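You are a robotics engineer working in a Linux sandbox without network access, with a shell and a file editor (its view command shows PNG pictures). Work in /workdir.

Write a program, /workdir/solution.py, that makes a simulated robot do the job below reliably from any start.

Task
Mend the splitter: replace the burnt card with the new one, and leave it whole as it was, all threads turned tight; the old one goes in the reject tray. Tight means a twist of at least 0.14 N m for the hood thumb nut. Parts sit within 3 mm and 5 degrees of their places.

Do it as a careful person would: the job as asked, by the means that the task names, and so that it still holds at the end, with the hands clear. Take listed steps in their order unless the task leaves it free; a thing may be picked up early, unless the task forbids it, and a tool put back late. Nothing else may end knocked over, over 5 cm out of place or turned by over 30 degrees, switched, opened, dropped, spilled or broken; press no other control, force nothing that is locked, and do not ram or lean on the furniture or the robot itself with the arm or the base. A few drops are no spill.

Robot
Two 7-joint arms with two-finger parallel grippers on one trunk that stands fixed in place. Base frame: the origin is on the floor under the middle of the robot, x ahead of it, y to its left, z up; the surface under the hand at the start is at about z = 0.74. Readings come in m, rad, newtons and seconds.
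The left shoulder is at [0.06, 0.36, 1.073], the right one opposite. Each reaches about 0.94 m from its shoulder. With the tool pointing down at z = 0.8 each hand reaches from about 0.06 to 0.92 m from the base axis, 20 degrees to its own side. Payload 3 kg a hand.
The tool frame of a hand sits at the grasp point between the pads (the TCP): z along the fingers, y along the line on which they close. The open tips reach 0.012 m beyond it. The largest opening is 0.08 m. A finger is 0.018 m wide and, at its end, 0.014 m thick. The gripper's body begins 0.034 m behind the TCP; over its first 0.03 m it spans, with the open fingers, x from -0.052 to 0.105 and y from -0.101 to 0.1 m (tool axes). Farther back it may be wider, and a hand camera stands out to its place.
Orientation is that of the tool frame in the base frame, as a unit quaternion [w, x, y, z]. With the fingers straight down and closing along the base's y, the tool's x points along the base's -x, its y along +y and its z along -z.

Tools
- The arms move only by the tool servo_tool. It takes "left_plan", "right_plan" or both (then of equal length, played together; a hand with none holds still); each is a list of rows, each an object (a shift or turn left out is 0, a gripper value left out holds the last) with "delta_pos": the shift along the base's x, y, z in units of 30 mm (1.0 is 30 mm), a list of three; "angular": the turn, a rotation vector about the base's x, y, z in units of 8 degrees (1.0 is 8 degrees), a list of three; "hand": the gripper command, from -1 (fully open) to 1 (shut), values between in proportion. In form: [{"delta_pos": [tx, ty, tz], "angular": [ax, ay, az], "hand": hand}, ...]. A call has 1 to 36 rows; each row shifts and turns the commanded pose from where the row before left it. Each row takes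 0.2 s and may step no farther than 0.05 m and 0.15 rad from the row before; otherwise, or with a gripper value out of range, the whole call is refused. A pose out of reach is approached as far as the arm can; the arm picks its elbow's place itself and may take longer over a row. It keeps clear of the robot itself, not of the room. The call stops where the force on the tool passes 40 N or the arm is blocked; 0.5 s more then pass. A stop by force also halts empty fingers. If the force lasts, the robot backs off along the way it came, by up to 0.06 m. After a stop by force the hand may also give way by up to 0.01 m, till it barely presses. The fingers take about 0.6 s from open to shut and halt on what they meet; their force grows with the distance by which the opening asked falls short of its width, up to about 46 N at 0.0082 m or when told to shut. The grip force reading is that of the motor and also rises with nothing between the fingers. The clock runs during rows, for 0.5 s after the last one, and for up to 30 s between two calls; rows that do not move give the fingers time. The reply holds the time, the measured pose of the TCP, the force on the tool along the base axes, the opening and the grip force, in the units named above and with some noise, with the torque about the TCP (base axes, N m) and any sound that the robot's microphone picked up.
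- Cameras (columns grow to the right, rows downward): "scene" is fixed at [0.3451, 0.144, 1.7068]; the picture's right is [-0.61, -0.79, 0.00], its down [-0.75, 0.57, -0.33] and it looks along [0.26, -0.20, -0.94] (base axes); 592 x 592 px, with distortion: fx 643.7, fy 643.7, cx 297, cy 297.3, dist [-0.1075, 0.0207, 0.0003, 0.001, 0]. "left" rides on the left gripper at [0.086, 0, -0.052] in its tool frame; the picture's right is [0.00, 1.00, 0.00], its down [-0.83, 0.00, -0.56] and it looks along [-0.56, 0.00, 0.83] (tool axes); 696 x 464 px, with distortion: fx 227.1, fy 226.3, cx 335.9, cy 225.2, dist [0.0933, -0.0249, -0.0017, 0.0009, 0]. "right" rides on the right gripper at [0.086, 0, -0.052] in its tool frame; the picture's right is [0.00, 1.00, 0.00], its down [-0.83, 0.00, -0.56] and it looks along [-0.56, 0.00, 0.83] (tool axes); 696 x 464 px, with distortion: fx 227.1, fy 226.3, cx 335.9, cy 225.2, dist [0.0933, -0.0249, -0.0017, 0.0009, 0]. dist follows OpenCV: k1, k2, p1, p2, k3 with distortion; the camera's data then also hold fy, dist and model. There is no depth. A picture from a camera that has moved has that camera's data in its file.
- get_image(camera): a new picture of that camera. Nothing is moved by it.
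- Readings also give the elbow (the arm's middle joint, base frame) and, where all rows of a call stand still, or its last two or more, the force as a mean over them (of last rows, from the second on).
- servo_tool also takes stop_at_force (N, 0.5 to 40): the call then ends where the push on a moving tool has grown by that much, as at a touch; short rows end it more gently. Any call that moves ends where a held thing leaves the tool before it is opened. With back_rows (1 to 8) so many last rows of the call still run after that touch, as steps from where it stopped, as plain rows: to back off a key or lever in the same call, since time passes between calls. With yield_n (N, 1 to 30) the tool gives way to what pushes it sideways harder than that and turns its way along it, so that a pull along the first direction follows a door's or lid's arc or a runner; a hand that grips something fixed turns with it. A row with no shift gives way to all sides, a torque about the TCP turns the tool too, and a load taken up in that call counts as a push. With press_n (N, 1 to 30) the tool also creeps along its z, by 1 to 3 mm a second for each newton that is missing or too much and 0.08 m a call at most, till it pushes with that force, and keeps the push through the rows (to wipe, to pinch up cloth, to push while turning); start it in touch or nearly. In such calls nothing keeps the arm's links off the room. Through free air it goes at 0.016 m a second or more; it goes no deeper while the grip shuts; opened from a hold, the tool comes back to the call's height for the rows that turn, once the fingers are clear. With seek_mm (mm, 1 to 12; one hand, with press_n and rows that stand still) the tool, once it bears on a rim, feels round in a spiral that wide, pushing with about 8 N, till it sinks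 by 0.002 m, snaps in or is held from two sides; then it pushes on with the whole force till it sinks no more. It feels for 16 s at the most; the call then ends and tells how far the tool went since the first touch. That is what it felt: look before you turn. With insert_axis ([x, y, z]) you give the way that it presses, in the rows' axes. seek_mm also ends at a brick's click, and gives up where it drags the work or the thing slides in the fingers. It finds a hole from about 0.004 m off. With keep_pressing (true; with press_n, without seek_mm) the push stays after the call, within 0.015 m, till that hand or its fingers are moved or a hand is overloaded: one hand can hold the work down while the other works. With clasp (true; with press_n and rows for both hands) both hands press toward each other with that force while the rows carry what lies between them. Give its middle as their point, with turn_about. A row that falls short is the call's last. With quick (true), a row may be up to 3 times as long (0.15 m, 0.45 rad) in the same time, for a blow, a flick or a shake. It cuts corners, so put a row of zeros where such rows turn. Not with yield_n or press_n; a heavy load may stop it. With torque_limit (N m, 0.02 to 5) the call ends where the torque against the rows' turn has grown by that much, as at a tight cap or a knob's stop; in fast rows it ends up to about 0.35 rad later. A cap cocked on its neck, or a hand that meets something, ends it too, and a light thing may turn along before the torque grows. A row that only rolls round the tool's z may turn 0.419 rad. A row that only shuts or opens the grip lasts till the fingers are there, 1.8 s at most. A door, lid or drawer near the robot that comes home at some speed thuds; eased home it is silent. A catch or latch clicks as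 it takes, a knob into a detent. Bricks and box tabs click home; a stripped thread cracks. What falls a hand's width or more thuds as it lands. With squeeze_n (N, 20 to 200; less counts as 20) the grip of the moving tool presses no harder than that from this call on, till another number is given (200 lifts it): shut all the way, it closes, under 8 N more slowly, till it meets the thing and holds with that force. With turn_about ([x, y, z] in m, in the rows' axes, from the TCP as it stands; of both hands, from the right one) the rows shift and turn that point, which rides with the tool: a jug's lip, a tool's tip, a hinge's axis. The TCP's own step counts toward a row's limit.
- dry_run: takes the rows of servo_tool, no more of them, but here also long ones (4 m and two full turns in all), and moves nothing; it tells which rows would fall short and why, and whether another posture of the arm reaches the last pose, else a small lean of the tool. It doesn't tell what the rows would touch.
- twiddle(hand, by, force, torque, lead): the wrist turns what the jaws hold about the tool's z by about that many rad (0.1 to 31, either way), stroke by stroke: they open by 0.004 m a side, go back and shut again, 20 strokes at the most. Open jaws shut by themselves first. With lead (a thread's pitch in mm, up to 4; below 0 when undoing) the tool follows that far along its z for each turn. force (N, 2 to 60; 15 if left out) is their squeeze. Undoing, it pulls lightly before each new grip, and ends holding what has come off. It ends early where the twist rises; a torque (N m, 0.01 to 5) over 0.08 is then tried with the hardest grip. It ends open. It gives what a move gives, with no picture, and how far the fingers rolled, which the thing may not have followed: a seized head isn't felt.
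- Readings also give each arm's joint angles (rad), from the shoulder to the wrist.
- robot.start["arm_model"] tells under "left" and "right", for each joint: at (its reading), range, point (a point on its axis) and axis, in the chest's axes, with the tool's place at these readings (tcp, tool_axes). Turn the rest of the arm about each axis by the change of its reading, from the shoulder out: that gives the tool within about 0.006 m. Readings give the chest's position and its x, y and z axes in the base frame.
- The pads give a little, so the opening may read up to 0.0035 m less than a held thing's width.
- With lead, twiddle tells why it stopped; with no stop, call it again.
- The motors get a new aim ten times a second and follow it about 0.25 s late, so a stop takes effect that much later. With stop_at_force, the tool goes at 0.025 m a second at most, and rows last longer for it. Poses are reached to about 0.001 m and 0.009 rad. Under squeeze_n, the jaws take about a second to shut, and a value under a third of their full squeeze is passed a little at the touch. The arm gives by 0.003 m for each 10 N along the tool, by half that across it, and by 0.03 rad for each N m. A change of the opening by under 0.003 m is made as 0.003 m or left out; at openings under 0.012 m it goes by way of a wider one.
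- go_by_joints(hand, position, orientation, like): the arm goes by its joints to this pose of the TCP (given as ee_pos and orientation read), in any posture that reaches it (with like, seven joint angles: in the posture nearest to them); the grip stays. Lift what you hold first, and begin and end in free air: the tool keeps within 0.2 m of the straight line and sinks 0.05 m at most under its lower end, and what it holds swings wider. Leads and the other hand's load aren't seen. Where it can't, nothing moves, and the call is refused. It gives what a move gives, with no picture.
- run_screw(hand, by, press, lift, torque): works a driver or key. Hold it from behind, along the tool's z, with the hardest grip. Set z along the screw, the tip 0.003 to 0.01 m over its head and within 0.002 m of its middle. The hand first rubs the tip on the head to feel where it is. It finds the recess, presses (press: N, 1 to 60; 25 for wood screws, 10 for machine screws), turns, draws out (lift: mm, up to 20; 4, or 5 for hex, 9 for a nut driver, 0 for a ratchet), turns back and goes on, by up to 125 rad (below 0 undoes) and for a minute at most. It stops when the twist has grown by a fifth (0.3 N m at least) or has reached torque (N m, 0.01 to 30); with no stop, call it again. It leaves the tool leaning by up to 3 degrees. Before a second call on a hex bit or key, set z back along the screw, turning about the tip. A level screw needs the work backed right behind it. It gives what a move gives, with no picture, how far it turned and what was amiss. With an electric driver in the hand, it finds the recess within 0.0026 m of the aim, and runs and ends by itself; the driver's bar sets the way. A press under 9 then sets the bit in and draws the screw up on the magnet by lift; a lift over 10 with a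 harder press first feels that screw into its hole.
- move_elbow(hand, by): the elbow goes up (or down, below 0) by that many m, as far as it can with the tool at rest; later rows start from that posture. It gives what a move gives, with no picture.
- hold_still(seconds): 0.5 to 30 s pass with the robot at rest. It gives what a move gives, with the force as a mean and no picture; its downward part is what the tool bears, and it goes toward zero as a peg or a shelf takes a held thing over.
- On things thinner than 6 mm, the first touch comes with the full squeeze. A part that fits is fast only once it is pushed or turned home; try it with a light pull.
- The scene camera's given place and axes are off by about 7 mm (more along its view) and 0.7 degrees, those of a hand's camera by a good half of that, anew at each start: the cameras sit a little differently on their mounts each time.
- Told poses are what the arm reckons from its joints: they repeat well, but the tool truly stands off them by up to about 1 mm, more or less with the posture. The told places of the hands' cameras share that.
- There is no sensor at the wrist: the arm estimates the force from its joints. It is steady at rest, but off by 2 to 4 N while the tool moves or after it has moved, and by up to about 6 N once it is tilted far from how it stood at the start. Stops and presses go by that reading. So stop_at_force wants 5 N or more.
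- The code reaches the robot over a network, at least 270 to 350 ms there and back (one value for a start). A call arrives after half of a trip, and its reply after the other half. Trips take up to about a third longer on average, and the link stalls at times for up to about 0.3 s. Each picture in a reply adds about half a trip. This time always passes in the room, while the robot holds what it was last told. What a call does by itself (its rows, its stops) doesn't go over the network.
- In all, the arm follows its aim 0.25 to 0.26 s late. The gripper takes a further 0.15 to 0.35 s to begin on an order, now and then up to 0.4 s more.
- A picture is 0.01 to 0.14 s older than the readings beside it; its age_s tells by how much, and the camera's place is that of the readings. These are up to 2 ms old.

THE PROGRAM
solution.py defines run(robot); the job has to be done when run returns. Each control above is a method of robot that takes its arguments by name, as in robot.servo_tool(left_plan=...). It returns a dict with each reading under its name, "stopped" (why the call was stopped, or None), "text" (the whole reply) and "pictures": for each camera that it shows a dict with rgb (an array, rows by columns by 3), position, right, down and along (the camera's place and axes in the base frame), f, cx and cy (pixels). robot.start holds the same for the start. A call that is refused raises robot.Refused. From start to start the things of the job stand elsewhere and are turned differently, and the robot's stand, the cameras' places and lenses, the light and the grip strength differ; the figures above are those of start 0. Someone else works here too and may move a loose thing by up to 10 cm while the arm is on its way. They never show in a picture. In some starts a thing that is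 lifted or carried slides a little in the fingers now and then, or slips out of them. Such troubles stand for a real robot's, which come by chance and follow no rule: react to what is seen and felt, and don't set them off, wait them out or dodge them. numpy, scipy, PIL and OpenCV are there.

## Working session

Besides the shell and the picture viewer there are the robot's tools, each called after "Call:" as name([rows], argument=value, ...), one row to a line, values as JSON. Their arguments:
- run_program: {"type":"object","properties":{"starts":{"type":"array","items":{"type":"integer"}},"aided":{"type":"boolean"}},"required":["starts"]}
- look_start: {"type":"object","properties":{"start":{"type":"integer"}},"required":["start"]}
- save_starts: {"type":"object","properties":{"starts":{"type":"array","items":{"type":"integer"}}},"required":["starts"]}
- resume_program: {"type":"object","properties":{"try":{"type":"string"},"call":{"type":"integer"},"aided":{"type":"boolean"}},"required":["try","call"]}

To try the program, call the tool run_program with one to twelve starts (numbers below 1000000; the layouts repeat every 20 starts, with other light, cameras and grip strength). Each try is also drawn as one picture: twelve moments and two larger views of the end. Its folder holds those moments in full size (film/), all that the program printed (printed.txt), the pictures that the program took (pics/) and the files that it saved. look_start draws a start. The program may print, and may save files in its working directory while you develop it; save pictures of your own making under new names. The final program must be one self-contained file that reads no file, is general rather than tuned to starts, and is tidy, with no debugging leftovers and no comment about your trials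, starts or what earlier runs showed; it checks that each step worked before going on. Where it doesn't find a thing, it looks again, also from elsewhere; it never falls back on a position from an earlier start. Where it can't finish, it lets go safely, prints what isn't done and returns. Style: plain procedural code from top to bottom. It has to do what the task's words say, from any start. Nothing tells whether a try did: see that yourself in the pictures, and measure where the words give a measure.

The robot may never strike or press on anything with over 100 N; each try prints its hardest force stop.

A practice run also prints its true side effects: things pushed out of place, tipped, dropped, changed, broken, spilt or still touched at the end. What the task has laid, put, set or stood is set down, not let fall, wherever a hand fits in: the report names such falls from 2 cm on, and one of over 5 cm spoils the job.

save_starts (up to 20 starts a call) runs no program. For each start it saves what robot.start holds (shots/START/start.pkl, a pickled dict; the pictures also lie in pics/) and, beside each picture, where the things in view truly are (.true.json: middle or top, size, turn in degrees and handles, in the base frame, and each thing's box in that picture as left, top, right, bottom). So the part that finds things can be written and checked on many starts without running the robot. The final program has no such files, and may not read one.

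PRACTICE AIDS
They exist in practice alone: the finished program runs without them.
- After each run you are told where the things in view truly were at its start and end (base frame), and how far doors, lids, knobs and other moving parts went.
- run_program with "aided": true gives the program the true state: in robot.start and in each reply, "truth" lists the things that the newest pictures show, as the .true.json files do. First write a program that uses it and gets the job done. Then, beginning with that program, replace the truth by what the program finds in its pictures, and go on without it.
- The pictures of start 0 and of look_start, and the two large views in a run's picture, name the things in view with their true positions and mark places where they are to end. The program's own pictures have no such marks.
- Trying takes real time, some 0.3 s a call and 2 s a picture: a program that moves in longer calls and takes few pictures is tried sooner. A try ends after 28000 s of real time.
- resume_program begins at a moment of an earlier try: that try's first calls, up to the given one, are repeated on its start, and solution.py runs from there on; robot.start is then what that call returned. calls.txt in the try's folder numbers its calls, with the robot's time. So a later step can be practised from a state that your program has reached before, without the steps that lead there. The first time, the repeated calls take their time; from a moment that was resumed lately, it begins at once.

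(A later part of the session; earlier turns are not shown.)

```bash
cd /workdir && wc -l src/*.py dev/hook.py && cat src/job.py
```

```text
   67 src/head.py
  612 src/job.py
  181 src/motion.py
  309 src/vision.py
   81 dev/hook.py
 1250 total
# ---------------------------------------------------------------- finding things

# A view is the TCP's x and y from a thing, its height over the chassis top and the hand's yaw. Edges measure
# best where they cross the pixel rows on a slant, hence the odd yaws.
SURVEY_VIEWS = [(-0.04, 0, 0.21, 0), (-0.04, 0.12, 0.21, 0), (-0.04, -0.12, 0.21, 0), (-0.15, 0, 0.21, 0),
                (-0.02, 0, 0.21, -QUARTER), (-0.02, 0, 0.21, QUARTER)]
CALIBRATION_VIEWS = [(0.01, 0.03, 0.135, 0.15), (-0.02, 0.08, 0.11, -0.15), (-0.02, -0.04, 0.11, 0.2), (0, 0, 0.11, 0.95),
                     (0, 0, 0.11, -1.35), (-0.01, 0, 0.12, -2.85)]


def facing(yaw=0.0, pitch=0.0, tilt=0.0):
    """Tool axes turned by yaw from square to the chassis."""
    return down(yaw_of(STATE["chassis"][1]) + yaw, pitch, tilt)


def on_chassis(x=0.0, y=0.0, z=0.0):
    return at(STATE["chassis"], x, y, z), STATE["chassis"][1]


def look_at(hand, point, view, opening=None):
    x, y, height, yaw = view
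    position = np.append(point[:2], STATE["level"] + height) + STATE["chassis"][1] @ [x, y, 0]
    travel(hand, position, facing(yaw), opening)
    return look(hand)


def survey(hand, find, pose, radius=0.16):
    """Look for a thing from high up, from one place after another."""
    for view in SURVEY_VIEWS:
        found = find(look_at(hand, pose[0], view), pose, radius)
        if found:
            return found
    return None


def seek(hand, find, pose, view, opening=None):
    """Find a thing from close by; if it is not at the pose, search for it and go there."""
    for _ in range(5):
        picture = look_at(hand, pose[0], view, opening)
        found = find(picture, pose, NEAR)
        if found and np.linalg.norm((found[0] - pose[0])[:2]) < NEAR:
            return found
        pose = found or find(picture, pose, 0.13) or survey(hand, find, pose)
        if pose is None:
            break
    return None


def locate(hand, name, find, pose, view, opening=None):
    found = seek(hand, find, pose, view, opening)
    if found is None:
        raise Stuck(f"{name} is not to be found")
    return found


def sight_chassis(hand, view=(0, 0, CARRY, 0.35)):
    STATE["chassis"] = locate(hand, "the chassis", find_chassis, STATE["chassis"], view)


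def feel_level():
    """Touch the hood, so that heights are known the way the arm tells them."""
    for _ in range(3):
        STATE["chassis"] = locate("left", "the splitter", find_splitter, STATE["chassis"], (0, 0, 0.14, 0), 0.02)
        travel("left", *[on_chassis(z=HOOD_TOP + TIPS + 0.018)[0], facing()])
        touched = touch("left", 0.035)
        level = tcp("left")[0][2] - TIPS - HOOD_TOP
        lift_clear("left", 0.015)
        if touched:
            STATE["level"] = STATE["chassis"][0][2] = level
            return
    raise Stuck("the hood's top is not where it shows")


def calibrate(hand):
    """Find how the hand's camera sits on its mount, from the hood's vents seen from all round."""
    side = 1 if hand == "left" else -1

    def hood_at(unknowns):
        return at(hood, *unknowns[6:8]), hood[1] @ turn(z=unknowns[8])

    def errors(unknowns):
        return unknowns[9] + np.concatenate([misfit(mounted(picture, unknowns), fit[2], hood_at(unknowns))
                                             for picture, fit in fits])

    for _ in range(3):
        hood = on_chassis(z=HOOD_TOP)
        pictures = [look_at(hand, hood[0], (x, side * y, height, side * yaw), 0.08)
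                    for x, y, height, yaw in CALIBRATION_VIEWS]
        fits = [(picture, fit_hood(picture, hood, NEAR, (-0.006, 0, 0.006))) for picture in pictures]
        fits = [(picture, fit) for picture, fit in fits if fit]
        if len(fits) >= 5:
            result = least_squares(errors, np.zeros(10), x_scale="jac", loss="soft_l1", f_scale=0.3)
            if np.percentile(np.abs(result.fun), 90) < 0.6:
                STATE["mount"][hand] = result.x[:6]
                STATE["chassis"] = at(hood_at(result.x), z=-HOOD_TOP), hood_at(result.x)[1]
                return
        found = locate(hand, "the splitter", find_splitter, STATE["chassis"], (0, 0, 0.14, 0))
        STATE["chassis"] = np.append(found[0][:2], STATE["level"]), found[1]
    raise Stuck(f"the {hand} camera's views of the hood do not agree")


# ---------------------------------------------------------------- loose parts

def free_spot(x, y, size):
    """The bare place of this size on the board that is nearest to (x, y) in the chassis frame."""
    spots = sorted(((a, b) for a in np.arange(-0.07, 0.051, 0.01) for b in np.arange(0.13 + size[1] / 2, 0.32, 0.01)),
                   key=lambda spot: np.hypot(spot[0] - x, spot[1] - y))
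    for view in ((0.02, 0.23, 0.17, 0), (-0.04, 0.26, 0.21, 0), (0, 0.14, 0.17, -QUARTER)):
        picture = look_at("left", STATE["chassis"][0], view)
        for spot in spots:
            if is_bare_board(picture, on_chassis(*spot, BOARD), size):
                return on_chassis(*spot, BOARD)[0]
    raise Stuck("there is no room on the board to put a part aside")


def set_down(hand, position, axes, opening):
    """Carry the held part till the TCP is about at the position, feel for the ground and let go."""
    travel(hand, position + UP * 0.02, axes)
    if not touch(hand, 0.05):
        raise Stuck(f"there is no ground under the {holds(hand)}")
    grip(hand, opening)
    lift_clear(hand, 0.02)


def fallen(height):
    """The point at this height over the board under where a part was last lost."""
    return np.append(STATE["lost at"][:2], STATE["level"] + BOARD + height)


def overlap(position, axes, opening):
    """How much of the fingers, the gripper's body and the wrist would be inside of what stands about."""
    blocks = [((-0.009, 0.009), (side * opening / 2, side * (opening / 2 + 0.016)), (-0.03, -0.004)) for side in (1, -1)]
    blocks += [((-0.052, 0.105), (-0.1, 0.1), (-0.064, -0.034)), ((-0.06, 0.06), (-0.06, 0.06), (-0.3, -0.064))]
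    points = np.vstack([np.reshape(np.meshgrid(*[np.linspace(*span, 15) for span in block]), (3, -1)).T for block in blocks])
    points = (position + points @ axes.T - STATE["chassis"][0]) @ STATE["chassis"][1]
    return sum(np.all((low < points) & (points < high), 1).sum() for low, high in np.transpose(KEEP_OUT, (0, 2, 1)))


def pick_up(hand, part, point, opening, yaws, rank):
    """Take a low part off the ground, by the grasp of that rank in clearance. Gives its pitch, or None if it missed."""
    grasps = sorted(((yaw, pitch) for pitch in (0, 0.3, -0.3, 0.55) for yaw in yaws),
                    key=lambda grasp: overlap(point - 0.01 * facing(*grasp)[:, 2], facing(*grasp), opening))
    yaw, pitch = grasps[rank % len(grasps)]
    axes = facing(yaw, pitch)
    position = point - 0.008 * axes[:, 2]
    if travel(hand, position + UP * 0.08, axes, opening):
        lower(hand, position + UP * 0.012, axes, (0.03, 0.01))
        if touch(hand, 0.035):
            rise(hand, NUT_GRIP - TIPS if part == "nut" else 0)
            take(hand, part, 200 if part == "nut" else LIGHT_SQUEEZE)
            with suppress(Slipped):
                if not held_fast(hand):
                    rise(hand, 0.02, step=0.01)
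                    return pitch
            grip(hand, opening)
    return None


# ---------------------------------------------------------------- the nuts

def stud(y, height):
    """The point on a stud's axis at this height over the hood."""
    return on_chassis(0, y, HOOD_TOP + height)[0]


def rewind(y, end):
    """Let go of a nut, roll back to one end of the stroke and centre on the stud."""
    roll("left", end * STROKE / 2 - wrist("left"), 0.03)
    trim("left")
    move("left", stud(y, NUT_GRIP + 0.001), down(yaw_of(STATE["aim"]["left"][1])))


def undo_nut(y):
    """Unscrew a nut and tell how many strokes that took; the hand ends up holding it."""
    for _ in range(4):
        sight_chassis("left")
        travel("left", stud(y, NUT_GRIP + 0.025), facing(-QUARTER), 0.034)
        if lower("left", stud(y, NUT_GRIP + 0.001), facing(-QUARTER), (0.014,)):
            grip("left", 0, LIGHT_SQUEEZE)
            if abs(width("left") - 2 * NUT_RADIUS) < 0.002:
                break
            grip("left", 0.034)
    else:
        raise Stuck("the fingers do not get hold of a nut")
    for stroke in range(20):
        rewind(y, -1)
        roll("left", STROKE, 0, squeeze_n=200)
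        if not held_fast("left"):
            STATE["held"]["left"] = "nut"
            return stroke + 1
    raise Stuck("a nut does not come off")


def pick_nut(point, others):
    """Pick up the loose nut that lies at the point or nearest to it. True if it sits square in the fingers."""
    nut = point, np.eye(3)
    for attempt in range(6):
        nut = locate("left", "a nut", partial(find_nut, others=others), nut, (0, -0.08, CARRY, -QUARTER), 0.036)
        pitch = pick_up("left", "nut", nut[0], 0.036, np.radians([-90, -45, -135, 0, -180, 45, 90, 135]), attempt)
        if pitch is not None:
            return pitch == 0
    raise Stuck("a nut cannot be picked up")


def park_nut(others):
    """Put the held nut down on the board and tell where."""
    for _ in range(4):
        with suppress(Slipped):
            if not holds("left"):
                pick_nut(fallen(NUT_HEIGHT / 2), others)
            lift_clear("left", 0.012)
            spot = free_spot(-0.05, 0.17, (0.085, 0.07))
            set_down("left", spot + UP * NUT_GRIP, facing(-QUARTER), 0.034)
            return spot + UP * NUT_HEIGHT / 2
    raise Stuck("a nut cannot be put aside")


def turn_nut_over():
    """Tip the held nut onto its other face, or off its rim, and tell where it lies.

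    It goes by quarter turns, between fingers that keep it from rolling away.
    """
    nut = on_chassis(*ELBOW_ROOM)[0]
    set_down("left", nut + UP * NUT_GRIP, facing(QUARTER if width("left") > 0.014 else 0), 0.026)
    move("left", nut + UP * (TIPS + 0.023), facing(QUARTER))
    rise("left", -0.009)
    grip("left", 0, LIGHT_SQUEEZE)
    for height in [NUT_RADIUS] if width("left") > THINNEST["nut"] else [NUT_HEIGHT / 2, NUT_RADIUS]:
        grip("left", 0.026)
        move("left", nut + UP * 0.024, facing(QUARTER, 0.8))
        touch("left", 0.016)
        take("left", "nut")
        middle = within(tcp("left"), nut + UP * height)
        rise("left", 0.01)
        move("left", nut + UP * 0.024, facing(QUARTER, -0.45))
        touch("left", 0.016)
        nut[:2] = at(tcp("left"), *middle)[:2]
    grip("left", 0.034)
    lift_clear("left", 0.02)
    return nut + UP * NUT_HEIGHT / 2


def start_nut(y, nudge):
    """Set the held nut on its stud and turn it till the thread has it."""
    sight_chassis("left")
    axes = down(yaw_of(tcp("left")[1]) + 1.6 - wrist("left"))
    over = stud(y, STUD_TOP - HOOD_TOP + NUT_GRIP + 0.008) + nudge
    travel("left", over + UP * 0.016, axes)
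    trim("left")
    lower("left", over, axes, (0.008,))
    if touch("left", 0.016):
        roll("left", -3.6, step=0.3, press_n=4)
        if held_fast("left"):
            return True
    lift_clear("left", 0.012)
    return False


def is_tight(y):
    """Turn a nut slowly with a firm grip, a little past the twist. True if it meets that twist twice running."""
    rewind(y, 0.5)
    for _ in range(2):
        grip("left", 0)
        if roll("left", -0.9, step=0.05, torque_limit=NUT_TORQUE):
            return False
        roll("left", -0.15, step=0.05)
        grip("left", 0.03)
    return True


def nut_gap(y):
    """How high a nut stands over the hood, felt with the fingertips."""
    lift_clear("left", 0.016)
    grip("left", 0.004)
    move("left", stud(y, NUT_HEIGHT + TIPS + 0.007))
    touch("left", 0.012)
    gap = tcp("left")[0][2] - stud(y, NUT_HEIGHT + TIPS)[2]
    lift_clear("left", 0.012)
    return gap


def fit_nut(y, point, others, strokes):
    """Screw a nut on by as many strokes as it took to undo, then on till it is tight and down on the hood."""
    for nudge in NUDGES:
        try:
            if not pick_nut(point, others):
                point = park_nut(others)
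            elif start_nut(y, 0.001 * nudge):
                break
            else:
                point = turn_nut_over()
        except Slipped:
            point = fallen(NUT_HEIGHT / 2)
    else:
        raise Stuck("a nut does not take the thread")
    for stroke in range(1, strokes + 8):
        rewind(y, 1)
        roll("left", -STROKE, 0, squeeze_n=LIGHT_SQUEEZE, torque_limit=NUT_TORQUE)
        if stroke >= strokes and is_tight(y):
            if nut_gap(y) < 0.0018:
                return
            travel("left", stud(y, NUT_GRIP + 0.025), facing(-QUARTER), 0.034, 0)
            lower("left", stud(y, NUT_GRIP + 0.001), facing(-QUARTER))
    raise Stuck("a nut does not come tight on the hood")


# ---------------------------------------------------------------- the hood

def locate_hood(hood):
    return locate("left", "the hood", find_hood, hood, (0, 0, CARRY, -1.3), 0.08)


def pick_hood(hood):
    """Lift the hood from the pose, or from wherever it has got to."""
    for _ in range(4):
        hood = locate_hood(hood)
        axes = facing(wrap(yaw_of(hood[1]) - yaw_of(STATE["chassis"][1]), np.pi) - QUARTER)
        travel("left", hood[0] + UP * 0.025, axes)
        if lower("left", hood[0] - UP * HOOD_GRIP, axes, (0.032,)):
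            take("left", "hood")
            with suppress(Slipped):
                rise("left", STATE["level"] + CARRY - tcp("left")[0][2], step=0.01)
                return
    raise Stuck("the hood cannot be lifted")


def park_hood(spot):
    """Put the hood from the chassis or from the hand down at a spot on the board, and tell its pose."""
    hood = on_chassis(z=HOOD_TOP)
    for _ in range(4):
        try:
            if not holds("left"):
                pick_hood(hood)
            set_down("left", spot + UP * (HOOD_TOP - HOOD_GRIP), facing(-QUARTER), 0.08)
            return spot + UP * HOOD_TOP, STATE["chassis"][1]
        except Slipped:
            hood = fallen(HOOD_TOP), hood[1]
    raise Stuck("the hood cannot be put aside")


def lower_hood(nudge):
    """Bring the held hood down over the studs. True if it rests on the chassis."""
    travel("left", on_chassis(z=CARRY)[0], facing(-QUARTER))
    picture, hand = look("left"), tcp("left")
    fit = fit_hood(picture, (hand[0] + UP * HOOD_GRIP, STATE["chassis"][1]), 0.015, (-0.012, -0.006, 0))
    if not fit:
        return False
    axes = STATE["chassis"][1] @ fit[1][1].T @ hand[1]
    seated = on_chassis(z=HOOD_TOP)[0] + nudge - axes @ within(hand, fit[1][0])
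    lower("left", seated + UP * 0.012, axes, (0.056,))
    if touch("left", 0.02, 8) and tcp("left")[0][2] < seated[2] + 0.004:
        return True
    lift_clear("left", STATE["level"] + CARRY - tcp("left")[0][2])
    return False


def refit_hood(hood):
    """Put the hood back; the chassis is sighted first, as the hood in the hand hides its marks."""
    spot = hood[0] - UP * HOOD_TOP
    for nudge in NUDGES:
        sight_chassis("left")
        pick_hood(hood)
        try:
            if not lower_hood(0.001 * nudge):
                hood = park_hood(spot)
                continue
            grip("left", 0.08)
            lift_clear("left", 0.03)
        except Slipped:
            pass
        hood = locate_hood(on_chassis(z=HOOD_TOP))
        if np.linalg.norm(within(STATE["chassis"], hood[0]) - UP * HOOD_TOP) < 0.003:
            return
    raise Stuck("the hood does not go over the studs")


# ---------------------------------------------------------------- the cards

def burnt_colour():
    """Which slot holds the scorched card."""
    for view in ((0, 0, CARRY, -QUARTER), (-0.03, 0.02, CARRY, -QUARTER), (0.03, -0.02, CARRY, -QUARTER)):
        picture = look_at("left", STATE["chassis"][0], view)
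        faces = {colour: (on_chassis(0, y, CARD_TOP - 0.012)[0], STATE["chassis"][1] @ FACE) for colour, y in SLOTS.items()}
        shares = sorted((dark_share(picture, colour, face, (0.038, 0.018)), colour) for colour, face in faces.items())
        if shares[-1][0] > 0.15 + 2 * shares[-2][0]:
            return shares[-1][1]
    raise Stuck("no card shows a burn")


def pull_card(colour):
    for _ in range(4):
        sight_chassis("right")
        hold = on_chassis(0, SLOTS[colour], CARD_TOP - CARD_GRIP)[0]
        travel("right", hold + UP * 0.03, facing(), 0.014)
        if lower("right", hold, facing(), (0.02, 0.008)):
            take("right", "card")
            before = load("right")
            with suppress(Slipped):
                rise("right", 0.012, step=0.003)
                if load("right") > before - 9:
                    return
                touch("right", 0.014)
        grip("right", 0.014)
    raise Stuck("the card does not come out of its slot")


def hand_over(bare_up):
    """Stand the card that the left hand holds by its edges upright, and take its top edge with the right one."""
    travel("left", on_chassis(-0.12, 0.04, 0.15)[0], facing(-1.1))
    move("left", STATE["aim"]["left"][0], facing(-1.1, -QUARTER))
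    hold = at(tcp("left"), CARD_GRIP - CARD_PINCH, 0, 0.01)
    axes = facing(QUARTER - 1.1 + (0 if bare_up else np.pi))
    travel("right", hold + UP * 0.03, axes, 0.02)
    if not lower("right", hold, axes, (0.016,)):
        raise Stuck("the hands do not meet over the card")
    take("right", "card")
    grip("left", 0.07)
    move("left", at(tcp("left"), 0.02, 0, -0.07), step=0.02)
    withdraw("left")


def pinch_card(hand, colour, others, point, turns):
    """Pick a fallen card up by two edges, the hand turned by one of the turns. True if its bare face is up."""
    card = point, np.eye(3)
    for attempt in range(8):
        card = locate(hand, "the fallen card", partial(find_fallen_card, colour=colour, others=others), card,
                      (0.08, 0, CARRY, 0))
        bare_up = not shows_chip(look(hand), card)
        point, opening = card[0], 0.054
        yaws = yaw_of(card[1]) - yaw_of(STATE["chassis"][1]) + QUARTER + np.radians(turns)
        x, y, _ = within(STATE["chassis"], point)
        if abs(x) < 0.05 and abs(y) < 0.06:
            # Among the other cards, the fingers shut along a lane between them.
            lanes = [lane for lane in np.arange(-0.06, 0.061, 0.002)
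                     if all(abs(lane - SLOTS[other] + 0.002) > 0.016 for other in SLOTS if other != colour)]
            point = on_chassis(x, min(lanes, key=lambda lane: abs(lane - y)), 0.004)[0]
            opening, yaws = 0.076, [-QUARTER, QUARTER]
        if pick_up(hand, "fallen card", point, opening, yaws, attempt % len(yaws)) is not None:
            return bare_up
    raise Stuck("the fallen card cannot be picked up")


def recover_card(colour, others):
    """Get a fallen card back into the right hand: from its slot, or by way of the table and the left hand."""
    slot = on_chassis(0, SLOTS[colour], CARD_TOP)
    standing = fit_card(look_at("right", slot[0], (0, 0, CARRY, -QUARTER), 0.014), colour, slot, 0.006)
    if standing and np.linalg.norm(standing[1][0] - slot[0]) < 0.005:
        return pull_card(colour)
    spot = on_chassis(*ELBOW_ROOM)[0]
    pinch_card("right", colour, others, fallen(0.003), [0, 180, 90, 270])
    set_down("right", spot + UP * 0.03, down(yaw_of(tcp("right")[1])), 0.06)
    withdraw("right")
    return hand_over(pinch_card("left", colour, others, spot, [0]))


def lay_in_tray(tray):
    """Stand the held card in the tray on a slant and let it sink over a finger."""
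    travel("right", at(tray, 0.004, 0, 0.05), facing(QUARTER, tilt=-0.4))
    if touch("right", 0.04) and is_tray_floor(look("right"), tray):
        grip("right", 0.02)
        move("right", at((tcp("right")[0], tray[1]), -0.018, 0, -0.014), step=0.004, stop_at_force=6)
    lift_clear("right", 0.03)


def discard_card(colour):
    """Put the held card in the reject tray and tell where it lies."""
    tray = on_chassis(0, -0.22, BOARD + 0.011)
    for _ in range(8):
        withdraw("left")
        with suppress(Slipped):
            tray = locate("right", "the reject tray", find_tray, tray, (0.03 if holds("right") else 0.05, 0, CARRY, 0))
            if holds("right"):
                lay_in_tray(tray)
                STATE["lost at"] = tray[0]
            elif tray_has_card(look("right"), tray):
                return tray[0]
            else:
                recover_card(colour, [])
    raise Stuck("the burnt card is not in the tray")


def pick_spare(colour, burnt):
    """Take the new card out of its holder. False if it does not stand there."""
    spare = on_chassis(0, -0.15, SPARE_TOP)
    for _ in range(4):
        spare = seek("right", partial(find_spare, colour=colour, others=[burnt]), spare, (0.01, 0.06, CARRY, 0), 0.014)
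        if spare is None:
            return False
        axes = down(yaw_of(spare[1]))
        travel("right", spare[0] + UP * 0.03, axes)
        if lower("right", spare[0] - UP * CARD_GRIP, axes, (0.02, 0.008)):
            take("right", "card")
            with suppress(Slipped):
                rise("right", 0.03, step=0.008)
                return True
        grip("right", 0.014)
    raise Stuck("the new card cannot be picked up")


def aim_card(colour):
    """The TCP pose that seats the held card: the left camera compares it with a card that is in place."""
    neighbour = next(other for other in SLOTS if other != colour)
    for slant in (0.2, -0.2, 0):
        travel("left", on_chassis(0.1 * slant, 0.19, 0.135)[0], facing(slant - QUARTER, -0.35))
        picture, hand = look("left"), tcp("right")
        upright = hand[1] @ down(0).T
        card = fit_card(picture, colour, (hand[0] + UP * CARD_GRIP, upright), 0.015)
        placed = fit_card(picture, neighbour, on_chassis(0, SLOTS[neighbour], CARD_TOP), 0.008)
        if card and placed:
            axes = STATE["chassis"][1] @ card[1][1].T @ hand[1]
            slot = on_chassis(within(STATE["chassis"], placed[1][0])[0], SLOTS[colour], CARD_TOP)[0]
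            return slot - axes @ within(hand, card[1][0]), axes
    raise Stuck("the new card does not show in the fingers")


def push_card(colour, nudge):
    """Set the held card into its slot and press it home. True if it snapped in."""
    sight_chassis("right", (0, SLOTS[colour], CARRY, 0.35))
    move("right", on_chassis(0, SLOTS[colour], CARRY)[0], facing())
    seated, axes = aim_card(colour)
    seated += nudge
    STATE["sounds"] = ""
    move("right", seated + UP * 0.04, axes, step=0.015)
    trim("right")
    lower("right", seated + UP * 0.011, axes, (0.016, 0.007))
    touch("right", 0.013)
    if tcp("right")[0][2] > seated[2] + 0.004:
        play("right", [(NIL, NIL)] * 2, press_n=28, seek_mm=2)
    if "snap" not in STATE["sounds"]:
        play("right", [(NIL, NIL)] * 12, press_n=30)
    if "snap" in STATE["sounds"]:
        grip("right", 0.014)
    lift_clear("right", 0.025)
    return not holds("right") and "pop" not in STATE["sounds"].split("snap")[-1]


def seat_card(colour, burnt):
    STATE["lost at"] = on_chassis(0, -0.15)[0]
    for nudge in NUDGES:
        withdraw("left")
        with suppress(Slipped):
            if not holds("right") and not pick_spare(colour, burnt):
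                recover_card(colour, [burnt])
            if push_card(colour, 0.0007 * nudge):
                return
    raise Stuck("the new card does not snap into its slot")


# ---------------------------------------------------------------- the job

def let_go():
    """Set whatever a hand still holds down in front of the board, open the hand and take it away."""
    for hand, y in (("left", 0.2), ("right", -0.2)):
        with suppress(Slipped):
            if holds(hand):
                travel(hand, on_chassis(-0.16, y, TABLE + 0.07)[0], facing())
                touch(hand, 0.07)
        grip(hand, min(width(hand) + 0.014, 0.08))
        withdraw(hand)


def mend(to_do):
    """Do the job and strike each step off the list when it is done."""
    withdraw("right")
    splitter = survey("left", find_splitter, STATE["chassis"], 0.3)
    if splitter is None:
        raise Stuck("the splitter is not to be found")
    STATE["chassis"] = splitter
    feel_level()
    calibrate("left")
    withdraw("left")
    calibrate("right")
    withdraw("right")

    nuts, strokes = [], []
    for y in (STUD_Y, -STUD_Y):
        strokes.append(undo_nut(y))
        nuts.append(park_nut(nuts + [stud(-STUD_Y, 0)] * (y > 0)))
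    hood = park_hood(free_spot(0.02, 0.24, (0.1, 0.15)))
    to_do.remove("open the splitter")

    sight_chassis("left")
    colour = burnt_colour()
    withdraw("left")
    pull_card(colour)
    burnt = discard_card(colour)
    to_do.remove("put the burnt card in the reject tray")
    seat_card(colour, burnt)
    withdraw("right")
    to_do.remove("seat the new card")

    refit_hood(hood)
    to_do.remove("refit the hood")
    fit_nut(STUD_Y, nuts[0], [], strokes[0])
    fit_nut(-STUD_Y, nuts[1], [stud(STUD_Y, 0)], strokes[1])
    withdraw("left")
    to_do.remove("tighten the nuts")


def run(robot):
    level = TABLE_Z - TABLE
    STATE.update(robot=robot, reading=robot.start, model=robot.start["arm_model"], sounds="", level=level,
                 chassis=(np.array([0.55, 0.0, level]), np.eye(3)), mount={hand: np.zeros(6) for hand in REST})
    STATE.update(aim={hand: tcp(hand) for hand in REST}, held={hand: None for hand in REST})
    to_do = ["open the splitter", "put the burnt card in the reject tray", "seat the new card", "refit the hood",
             "tighten the nuts"]
    try:
        mend(to_do)
        print("The splitter is mended.")
    except (Stuck, robot.Refused) as trouble:
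        print(f"Stopped: {trouble}. Not done: {'; '.join(to_do)}.")
        let_go()
```

```bash
cd /workdir && cat src/head.py src/motion.py; cat dev/hook.py; cat dev/mkres.py
```

```text
"""Mend the splitter: open it, swap the burnt card for the new one, close it and tighten the nuts.

The left hand works the nuts and the hood, the right hand the cards. A pose is a pair (position, axes) in the
base frame. The chassis frame has its origin in the middle of the chassis top, y along the row of studs and
the colour marks on its -x side.
"""
from contextlib import suppress
from functools import partial

import cv2
import numpy as np
from scipy.ndimage import gaussian_filter1d
from scipy.optimize import least_squares
from scipy.spatial.transform import Rotation

REST = {"left": np.array([0.42, 0.34, 1.07]), "right": np.array([0.52, -0.29, 1.07])}
TABLE_Z = 0.74

# Sizes of the parts in m; heights count from the chassis top.
TABLE, BOARD, HOOD_TOP, STUD_TOP, CARD_TOP = -0.055, -0.044, 0.052, 0.058, 0.045
STUD_Y, MARK_X = 0.056, -0.038
NUT_RADIUS, NUT_HEIGHT = 0.0093, 0.0105
SPARE_TOP = BOARD + 0.048
SLOTS = {"red": 0.03, "green": 0.0, "blue": -0.03}

# Blocks that the hand keeps out of, as spans in the chassis frame: the table, the board, the chassis, what
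# stands on it, and the leaning leaflet behind the board.
KEEP_OUT = [((-1, 1), (-1, 1), (-1, TABLE)), ((-0.095, 0.115), (-0.33, 0.33), (-1, BOARD)),
            ((-0.06, 0.057), (-0.092, 0.092), (-1, 0)), ((-0.031, 0.031), (-0.071, 0.071), (-1, 0.065)),
            ((0.13, 1), (-1, 1), (-1, 0)), ((0.16, 1), (-1, 1), (-1, 0.05)), ((0.19, 1), (-1, 1), (-1, 0.21))]
ELBOW_ROOM = -0.2, -0.03, TABLE     # a place in front of the board where a hand can turn and lean freely

# How things are gripped and carried.
TIPS = 0.012                # the fingertips beyond the TCP
NUT_GRIP = 0.0135           # the TCP over the foot of a nut
HOOD_GRIP = 0.016           # the TCP under the top of the hood
CARD_GRIP = 0.002           # the TCP under the top edge of a card
CARD_PINCH = 0.027          # the same where a fallen card is taken by its side edges
CARRY = 0.112               # the TCP over the chassis top at which any held part clears the studs
STROKE = 4.1                # the roll of one stroke on a nut, in rad
LIGHT_SQUEEZE = 20          # a grip, in N, that slips on a seated nut without dragging the chassis round
NUT_TORQUE = 0.25           # the 0.14 N m that count as tight, plus the error of the reading
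THINNEST = {"nut": 0.008, "hood": 0.05, "card": 0.0001, "fallen card": 0.035}   # the least opening on a held part
NEAR = 0.02                 # a thing within this of where it is expected is taken to be there

# Weights on red, green and blue that bring out a kind of surface.
DARK = (-1 / 3, -1 / 3, -1 / 3)
GOLD = (0.5, 0.5, -1)
TINTS = {"red": (1, -0.5, -0.5), "green": (-0.5, 1, -0.5), "blue": (-0.5, -0.5, 1)}

# How the aim is shifted from one attempt at fitting a part to the next.
NUDGES = np.array([(0, 0, 0), (0, 0, 0), (0, -1, 0), (0, 1, 0), (1, 0, 0), (-1, 0, 0), (0, 0, 0)])

QUARTER = np.pi / 2
NIL = np.zeros(3)
UP = np.array([0.0, 0.0, 1.0])
STATE = {}


class Stuck(Exception):
    """A step cannot be finished."""


class Slipped(Exception):
    """The fingers have lost the part that they held."""


# ---------------------------------------------------------------- poses and readings

def turn(x=0.0, y=0.0, z=0.0):
    return Rotation.from_rotvec([x, y, z]).as_matrix()


def down(yaw, pitch=0.0, tilt=0.0):
    """Tool axes with the fingers down, turned by yaw, pitched about the closing line and tilted across it."""
    return turn(z=yaw) @ turn(tilt, pitch) @ np.diag([-1.0, 1.0, -1.0])


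def wrap(angle, period=2 * np.pi):
    return (angle + period / 2) % period - period / 2


def yaw_of(axes):
    return np.arctan2(-axes[0, 1], axes[1, 1])


def at(pose, x=0.0, y=0.0, z=0.0):
    return pose[0] + pose[1] @ [x, y, z]


def within(pose, point):
    return pose[1].T @ (point - pose[0])


def tcp(hand):
    w, x, y, z = STATE["reading"][hand + "_orientation"]
    return np.array(STATE["reading"][hand + "_ee_pos"]), Rotation.from_quat([x, y, z, w]).as_matrix()


def width(hand):
    return STATE["reading"][hand + "_grip_width"]


def load(hand):
    """The upward force on the tool."""
    return STATE["reading"][hand + "_force"][2]


def holds(hand):
    return STATE["held"][hand]


def wrist(hand):
    """How far the wrist is turned from the middle of its range, anticlockwise from above."""
    angle = STATE["reading"][hand + "_joint angles"][6] - np.mean(STATE["model"][hand]["range"][6])
    return angle if hand == "left" else -angle


# ---------------------------------------------------------------- moving

def play(hand, steps, opening=None, **options):
    """Run (shift, turn) steps and keep track of the commanded pose. True if all of them were made."""
    rows = [{"delta_pos": (way / 0.03).tolist(), "angular": (swing / np.radians(8)).tolist()} for way, swing in steps]
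    if opening is not None:
        rows[0]["hand"] = float(np.clip(1 - opening / 0.04, -1, 1))
        STATE["held"][hand] = None
    reading = STATE["reading"] = STATE["robot"].servo_tool(**{hand + "_plan": rows}, **options)
    STATE["sounds"] += "".join(line for line in reading["text"].splitlines() if line.startswith("heard"))
    if holds(hand) and ("left the tool" in reading["text"] or width(hand) < THINNEST[holds(hand)]):
        STATE["held"][hand], STATE["aim"][hand], STATE["lost at"] = None, tcp(hand), tcp(hand)[0]
        raise Slipped
    position, axes = STATE["aim"][hand]
    way = np.sum([way for way, _ in steps], axis=0)
    if reading["stopped"] and "stop_at_force" in options and "row's line" in reading["stopped"] and way.any():
        STATE["aim"][hand] = position + way * (way @ (tcp(hand)[0] - position)) / (way @ way), axes
        return False
    if reading["stopped"] or "out of reach" in reading["text"] or "press_n" in options:
        STATE["aim"][hand] = tcp(hand)
        return False
    for _, swing in steps:
        axes = turn(*swing) @ axes
    STATE["aim"][hand] = position + way, axes
    return True


def grip(hand, opening, squeeze=200):
    play(hand, [(NIL, NIL)], opening, squeeze_n=squeeze)


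def take(hand, part, squeeze=200):
    """Shut the fingers on a part; from now on every move checks that it is still there."""
    grip(hand, 0, squeeze)
    STATE["held"][hand] = part


def roll(hand, angle, opening=None, step=0.41, **options):
    """Set the grip, then roll the hand about its own axis, anticlockwise from above."""
    count = int(abs(angle) / step) + 1
    steps = [(NIL, -STATE["aim"][hand][1][:, 2] * angle / count)] * count
    return play(hand, [(NIL, NIL)] + steps, opening, **options)


def move(hand, position, axes=None, opening=None, step=0.04, **options):
    """Go in a straight line, turning the way round that the wrist allows. True if the hand got there."""
    start, start_axes = STATE["aim"][hand]
    way, change = position - start, np.eye(3) if axes is None else axes @ start_axes.T
    quaternion = Rotation.from_matrix(change).as_quat()
    twist = wrap(2 * np.arctan2(quaternion[2], quaternion[3]))
    if abs(twist) > 0.2:
        twist = wrap(twist + wrist(hand)) - wrist(hand)
    swing = Rotation.from_matrix(change @ turn(z=-twist)).as_rotvec()
    step = min(step, 0.012) if holds(hand) == "fallen card" else step
    count = int(max(1, np.ceil(np.linalg.norm(way) / step), np.ceil((abs(twist) + np.linalg.norm(swing)) / 0.14)))
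    turns = [turn(*swing * i / count) @ turn(z=twist * i / count) for i in range(count + 1)]
    steps = [(way / count, Rotation.from_matrix(b @ a.T).as_rotvec()) for a, b in zip(turns, turns[1:])]
    return all(play(hand, steps[i:i + 36], opening, **options) for i in range(0, count, 36))


def rise(hand, height, **options):
    return move(hand, STATE["aim"][hand][0] + UP * height, **options)


def lift_clear(hand, height):
    """Rise off a contact; hanging free, the hand stands where it is commanded to."""
    rise(hand, height, step=0.005)
    STATE["aim"][hand] = tcp(hand)


def trim(hand):
    """While the hand hangs free, draw the record of its commanded pose toward where it is measured."""
    (position, axes), (now, now_axes) = STATE["aim"][hand], tcp(hand)
    swing = Rotation.from_matrix(now_axes @ axes.T).as_rotvec()
    STATE["aim"][hand] = position + 0.6 * (now - position) * [1, 1, 0.5], turn(*0.6 * swing) @ axes


def travel(hand, position, axes, opening=None, height=CARRY):
    """Go up, across and down to a pose, at least at that height over the chassis top. True if the hand got there."""
    level = STATE["level"] + height
    if STATE["aim"][hand][0][2] < level - 0.003:
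        rise(hand, level - STATE["aim"][hand][0][2], step=0.025)
    if hand == "right":
        # This elbow creeps out toward the wall as the wrist turns; at its highest it is back in.
        STATE["reading"] = STATE["robot"].move_elbow(hand=hand, by=0.1)
    across = move(hand, np.append(position[:2], max(position[2], level)), axes, opening)
    return across and (position[2] > level - 0.001 or move(hand, position, axes, step=0.025))


def lower(hand, position, axes, stages=(0.016, 0.008)):
    """Come down on a pose in stages that take out the aiming error. False if something is in the way."""
    for height in stages:
        if STATE["aim"][hand][0][2] > position[2] + height + 0.002:
            if not move(hand, position + UP * height, axes, step=0.005, stop_at_force=12):
                return False
            trim(hand)
    return move(hand, position, axes, step=0.004, stop_at_force=12)


def touch(hand, depth, newtons=6):
    """Go down by at most the depth until a second push confirms a touch. True if it did."""
    floor, last = tcp(hand)[0][2] - depth, np.inf
    while tcp(hand)[0][2] > floor + 0.001:
        if rise(hand, min(floor - STATE["aim"][hand][0][2], -0.003), step=0.002, stop_at_force=newtons):
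            return False
        if last - tcp(hand)[0][2] < 0.001:
            return True
        last = tcp(hand)[0][2]
    return False


def held_fast(hand):
    """Pull lightly: True if what the hand holds does not come along."""
    start = tcp(hand)[0][2]
    for _ in range(3):
        before = tcp(hand)[0][2]
        rise(hand, 0.005, step=0.0025, stop_at_force=6)
        if tcp(hand)[0][2] - start > 0.003:
            return False
        if tcp(hand)[0][2] - before < 0.001:
            break
    return True


def withdraw(hand):
    """Go back to where the hand is out of the other one's way."""
    if np.linalg.norm(tcp(hand)[0] - REST[hand]) > 0.01:
        travel(hand, REST[hand], down(0), 0.08)




# ================================================================ DEV HOOK
import pickle, time as _time
np.set_printoptions(suppress=True,linewidth=220,precision=2)
DEV={'n':0,'truth':None,'depth':0}
def log(*a):
    with open('log.txt','a') as f: print(f"{STATE['reading']['time']:6.1f}",'  '*DEV['depth'],*a,file=f)
def _extra(r,n=160): return [l[:n] for l in r['text'].split('\n') if not l.startswith(('left_','right_','chest','time','left j','right j','stops so far'))]
def _fmt(x):
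    if isinstance(x,tuple) and len(x)==2 and isinstance(x[1],np.ndarray) and x[1].shape==(3,3):
        R=x[1] if x[1][2,2]>0 else x[1]@down(0).T
        return f"{np.round(x[0]*1000,1)}r{np.round(np.degrees(Rotation.from_matrix(R).as_rotvec()),1)}"
    if isinstance(x,tuple) and len(x)==3 and isinstance(x[1],tuple): return f"{x[0]:.2f}:{_fmt(x[1])}"
    if isinstance(x,np.ndarray) and x.shape==(3,): return str(np.round(x*1000,1))
    if isinstance(x,(float,np.floating)): return f"{x:.4f}"
    if isinstance(x,list): return '['+', '.join(_fmt(y) for y in x)+']'
    if isinstance(x,(str,bool,int,np.bool_,type(None))): return str(x)
    return '.'
def _st(h):
    r=STATE['reading']; return f"{h[0]} p={_fmt(tcp(h))} F={r[h+'_force']} Mz={r[h+'_moment'][2]} w={r[h+'_grip_width']} g={r[h+'_grasp_force']}"
class _Proxy:
    def __init__(s,r): s.r=r; s.start=r.start; s.Refused=r.Refused; s.calls=0
    def servo_tool(s,**k):
        s.calls+=1; return s.r.servo_tool(**k)
    def move_elbow(s,**k):
        s.calls+=1; return s.r.move_elbow(**k)
    def get_image(s,camera):
        s.calls+=1; r=s.r.get_image(camera=camera); DEV['n']+=1
        d=dict(r['pictures'][camera]); d.update(truth=r.get('truth'),cam=camera,mount=STATE['mount'].get(camera),level=STATE['level'],chassis=STATE['chassis'],tools={h:tcp(h) for h in REST},ws={h:width(h) for h in REST},call=s.calls)
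        pickle.dump(d,open(f"snap_{DEV['n']:03d}.pkl",'wb'))
        pickle.dump({k:v for k,v in STATE.items() if k not in('robot','reading')},open(f"state_{s.calls:04d}.pkl",'wb'))
        out=[]
        seen=DEV.setdefault('seen',{})
        for t in (r.get('truth') or []):
            if 'centre' not in t or t['name'] in('repair board',): continue
            key=(t['name'],tuple(t['centre']),t['yaw'],t['tilt'])
            if key in seen: continue
            seen[key]=1; txt=f"{t['name'].split()[-1] if t['name']!='burnt card' else 'BURNT'}{[round(c*1000) for c in t['centre']]}y{t['yaw']:.0f}t{t['tilt']}"
            for h in REST:
                if np.linalg.norm(tcp(h)[0]-t['centre'])<0.035: txt+=f"(in {h[0]} {np.round(within(tcp(h),np.array(t['centre']))*1000,1)})"
            out.append(txt)
        log(f"pic {DEV['n']} call {s.calls} {camera}",STATE['reading'].get(camera+'_elbow',''),*out)
        return r
_play=play
def play(hand,steps,opening=None,**o):
    try: ok=_play(hand,steps,opening,**o)
    except Slipped:
        log('SLIPPED',_st(hand),_extra(STATE['reading']),'call',STATE['robot'].calls); raise
    e=_extra(STATE['reading'])
    e=[x for x in e if 'changed by as much as was asked' not in x or o.get('stop_at_force',0)>8]
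    if 'passed its limit' in STATE['reading']['text']: log('FULL',_extra(STATE['reading'],400))
    e=[x for x in e if not x.startswith('hardest press')]
    el=STATE['reading'][hand+'_elbow']
    if hand=='right': DEV['el']=min(DEV.get('el',(0,)),(el[1],STATE['reading']['time']))
    if el[1]<-0.39: log('ELBOW',hand,el,_fmt(tcp(hand)))
    if e or 'press_n' in o or 'torque_limit' in o: log('EV',_st(hand),{k:v for k,v in o.items()},e)
    return ok
def _wrap(name,enter=False,state=None):
    f=globals()[name]
    def g(*a,**k):
        if enter: log('>',name,*[_fmt(x) for x in a],f"call {STATE['robot'].calls}"); DEV['depth']+=1
        try: r=f(*a,**k)
        finally: DEV['depth']-=enter
        h=state or (a[0] if a and isinstance(a[0],str) and a[0] in REST else None)
        if name=='calibrate': log('mount',STATE['mount'][h][:3]*1000,np.degrees(STATE['mount'][h][3:]),_fmt(STATE['chassis']))
        if name=='feel_level': log('level',STATE['level'])
        log('<' if enter else '=',name,*([] if enter else [_fmt(x) for x in a if isinstance(x,(str,float))]),'->',_fmt(r),_st(h) if h and name not in('seek','survey','calibrate') else '')
        return r
    globals()[name]=g
for _n in 'feel_level calibrate free_spot turn_nut_over pinch_card pick_up recover_card hand_over lay_in_tray undo_nut pick_nut park_nut start_nut fit_nut pick_hood park_hood lower_hood refit_hood burnt_colour pull_card discard_card pick_spare aim_card push_card seat_card let_go survey'.split():
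    if _n in globals(): _wrap(_n,True,None if _n in('calibrate','survey','pick_up','pinch_card') else 'right' if 'card' in _n or 'spare' in _n else 'left')
for _n in 'seek dark_share touch held_fast lower set_down grip fit_card fit_hood scorched_share is_tray_floor tray_has_card'.split():
    if _n in globals(): _wrap(_n)
for _n in 'is_tight nut_gap'.split():
    if _n in globals(): _wrap(_n,False,'left')
_run=run
def run(robot):
    robot=_Proxy(robot); _run(robot)
    log('END calls',robot.calls,'elbow',DEV.get('el'))
    if robot.start.get('truth') is not None: robot.get_image('scene')
"""mkres.py RUN STATECALL 'code' : build solution.py that restores STATE and runs code"""
import sys,pickle,base64,subprocess,glob
run,call,code=sys.argv[1],int(sys.argv[2]),sys.argv[3]
fs=[f for f in sorted(glob.glob(f'/workdir/runs/{run}/state_*.pkl')) if int(f[-8:-4])<=call]
st=pickle.load(open(fs[-1],'rb')); st.pop('shut',None)
subprocess.run(['/workdir/dev/build.sh','hook'])
body='\n'.join('        '+l for l in code.split('\n'))
open('/workdir/solution.py','a').write(f'''
import base64
def run(robot):
    robot=_Proxy(robot); robot.calls={call}
    STATE.update(pickle.loads(base64.b64decode({base64.b64encode(pickle.dumps(st))!r})))
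    STATE.update(robot=robot,reading=robot.start); STATE['aim']={{h:tcp(h) for h in REST}}; STATE['held']={{h:None for h in REST}}
    try:
{body}
    except Stuck as e: log('STUCK',e)
    log('END',robot.calls); robot.get_image('scene')
''')
print(fs[-1])
```

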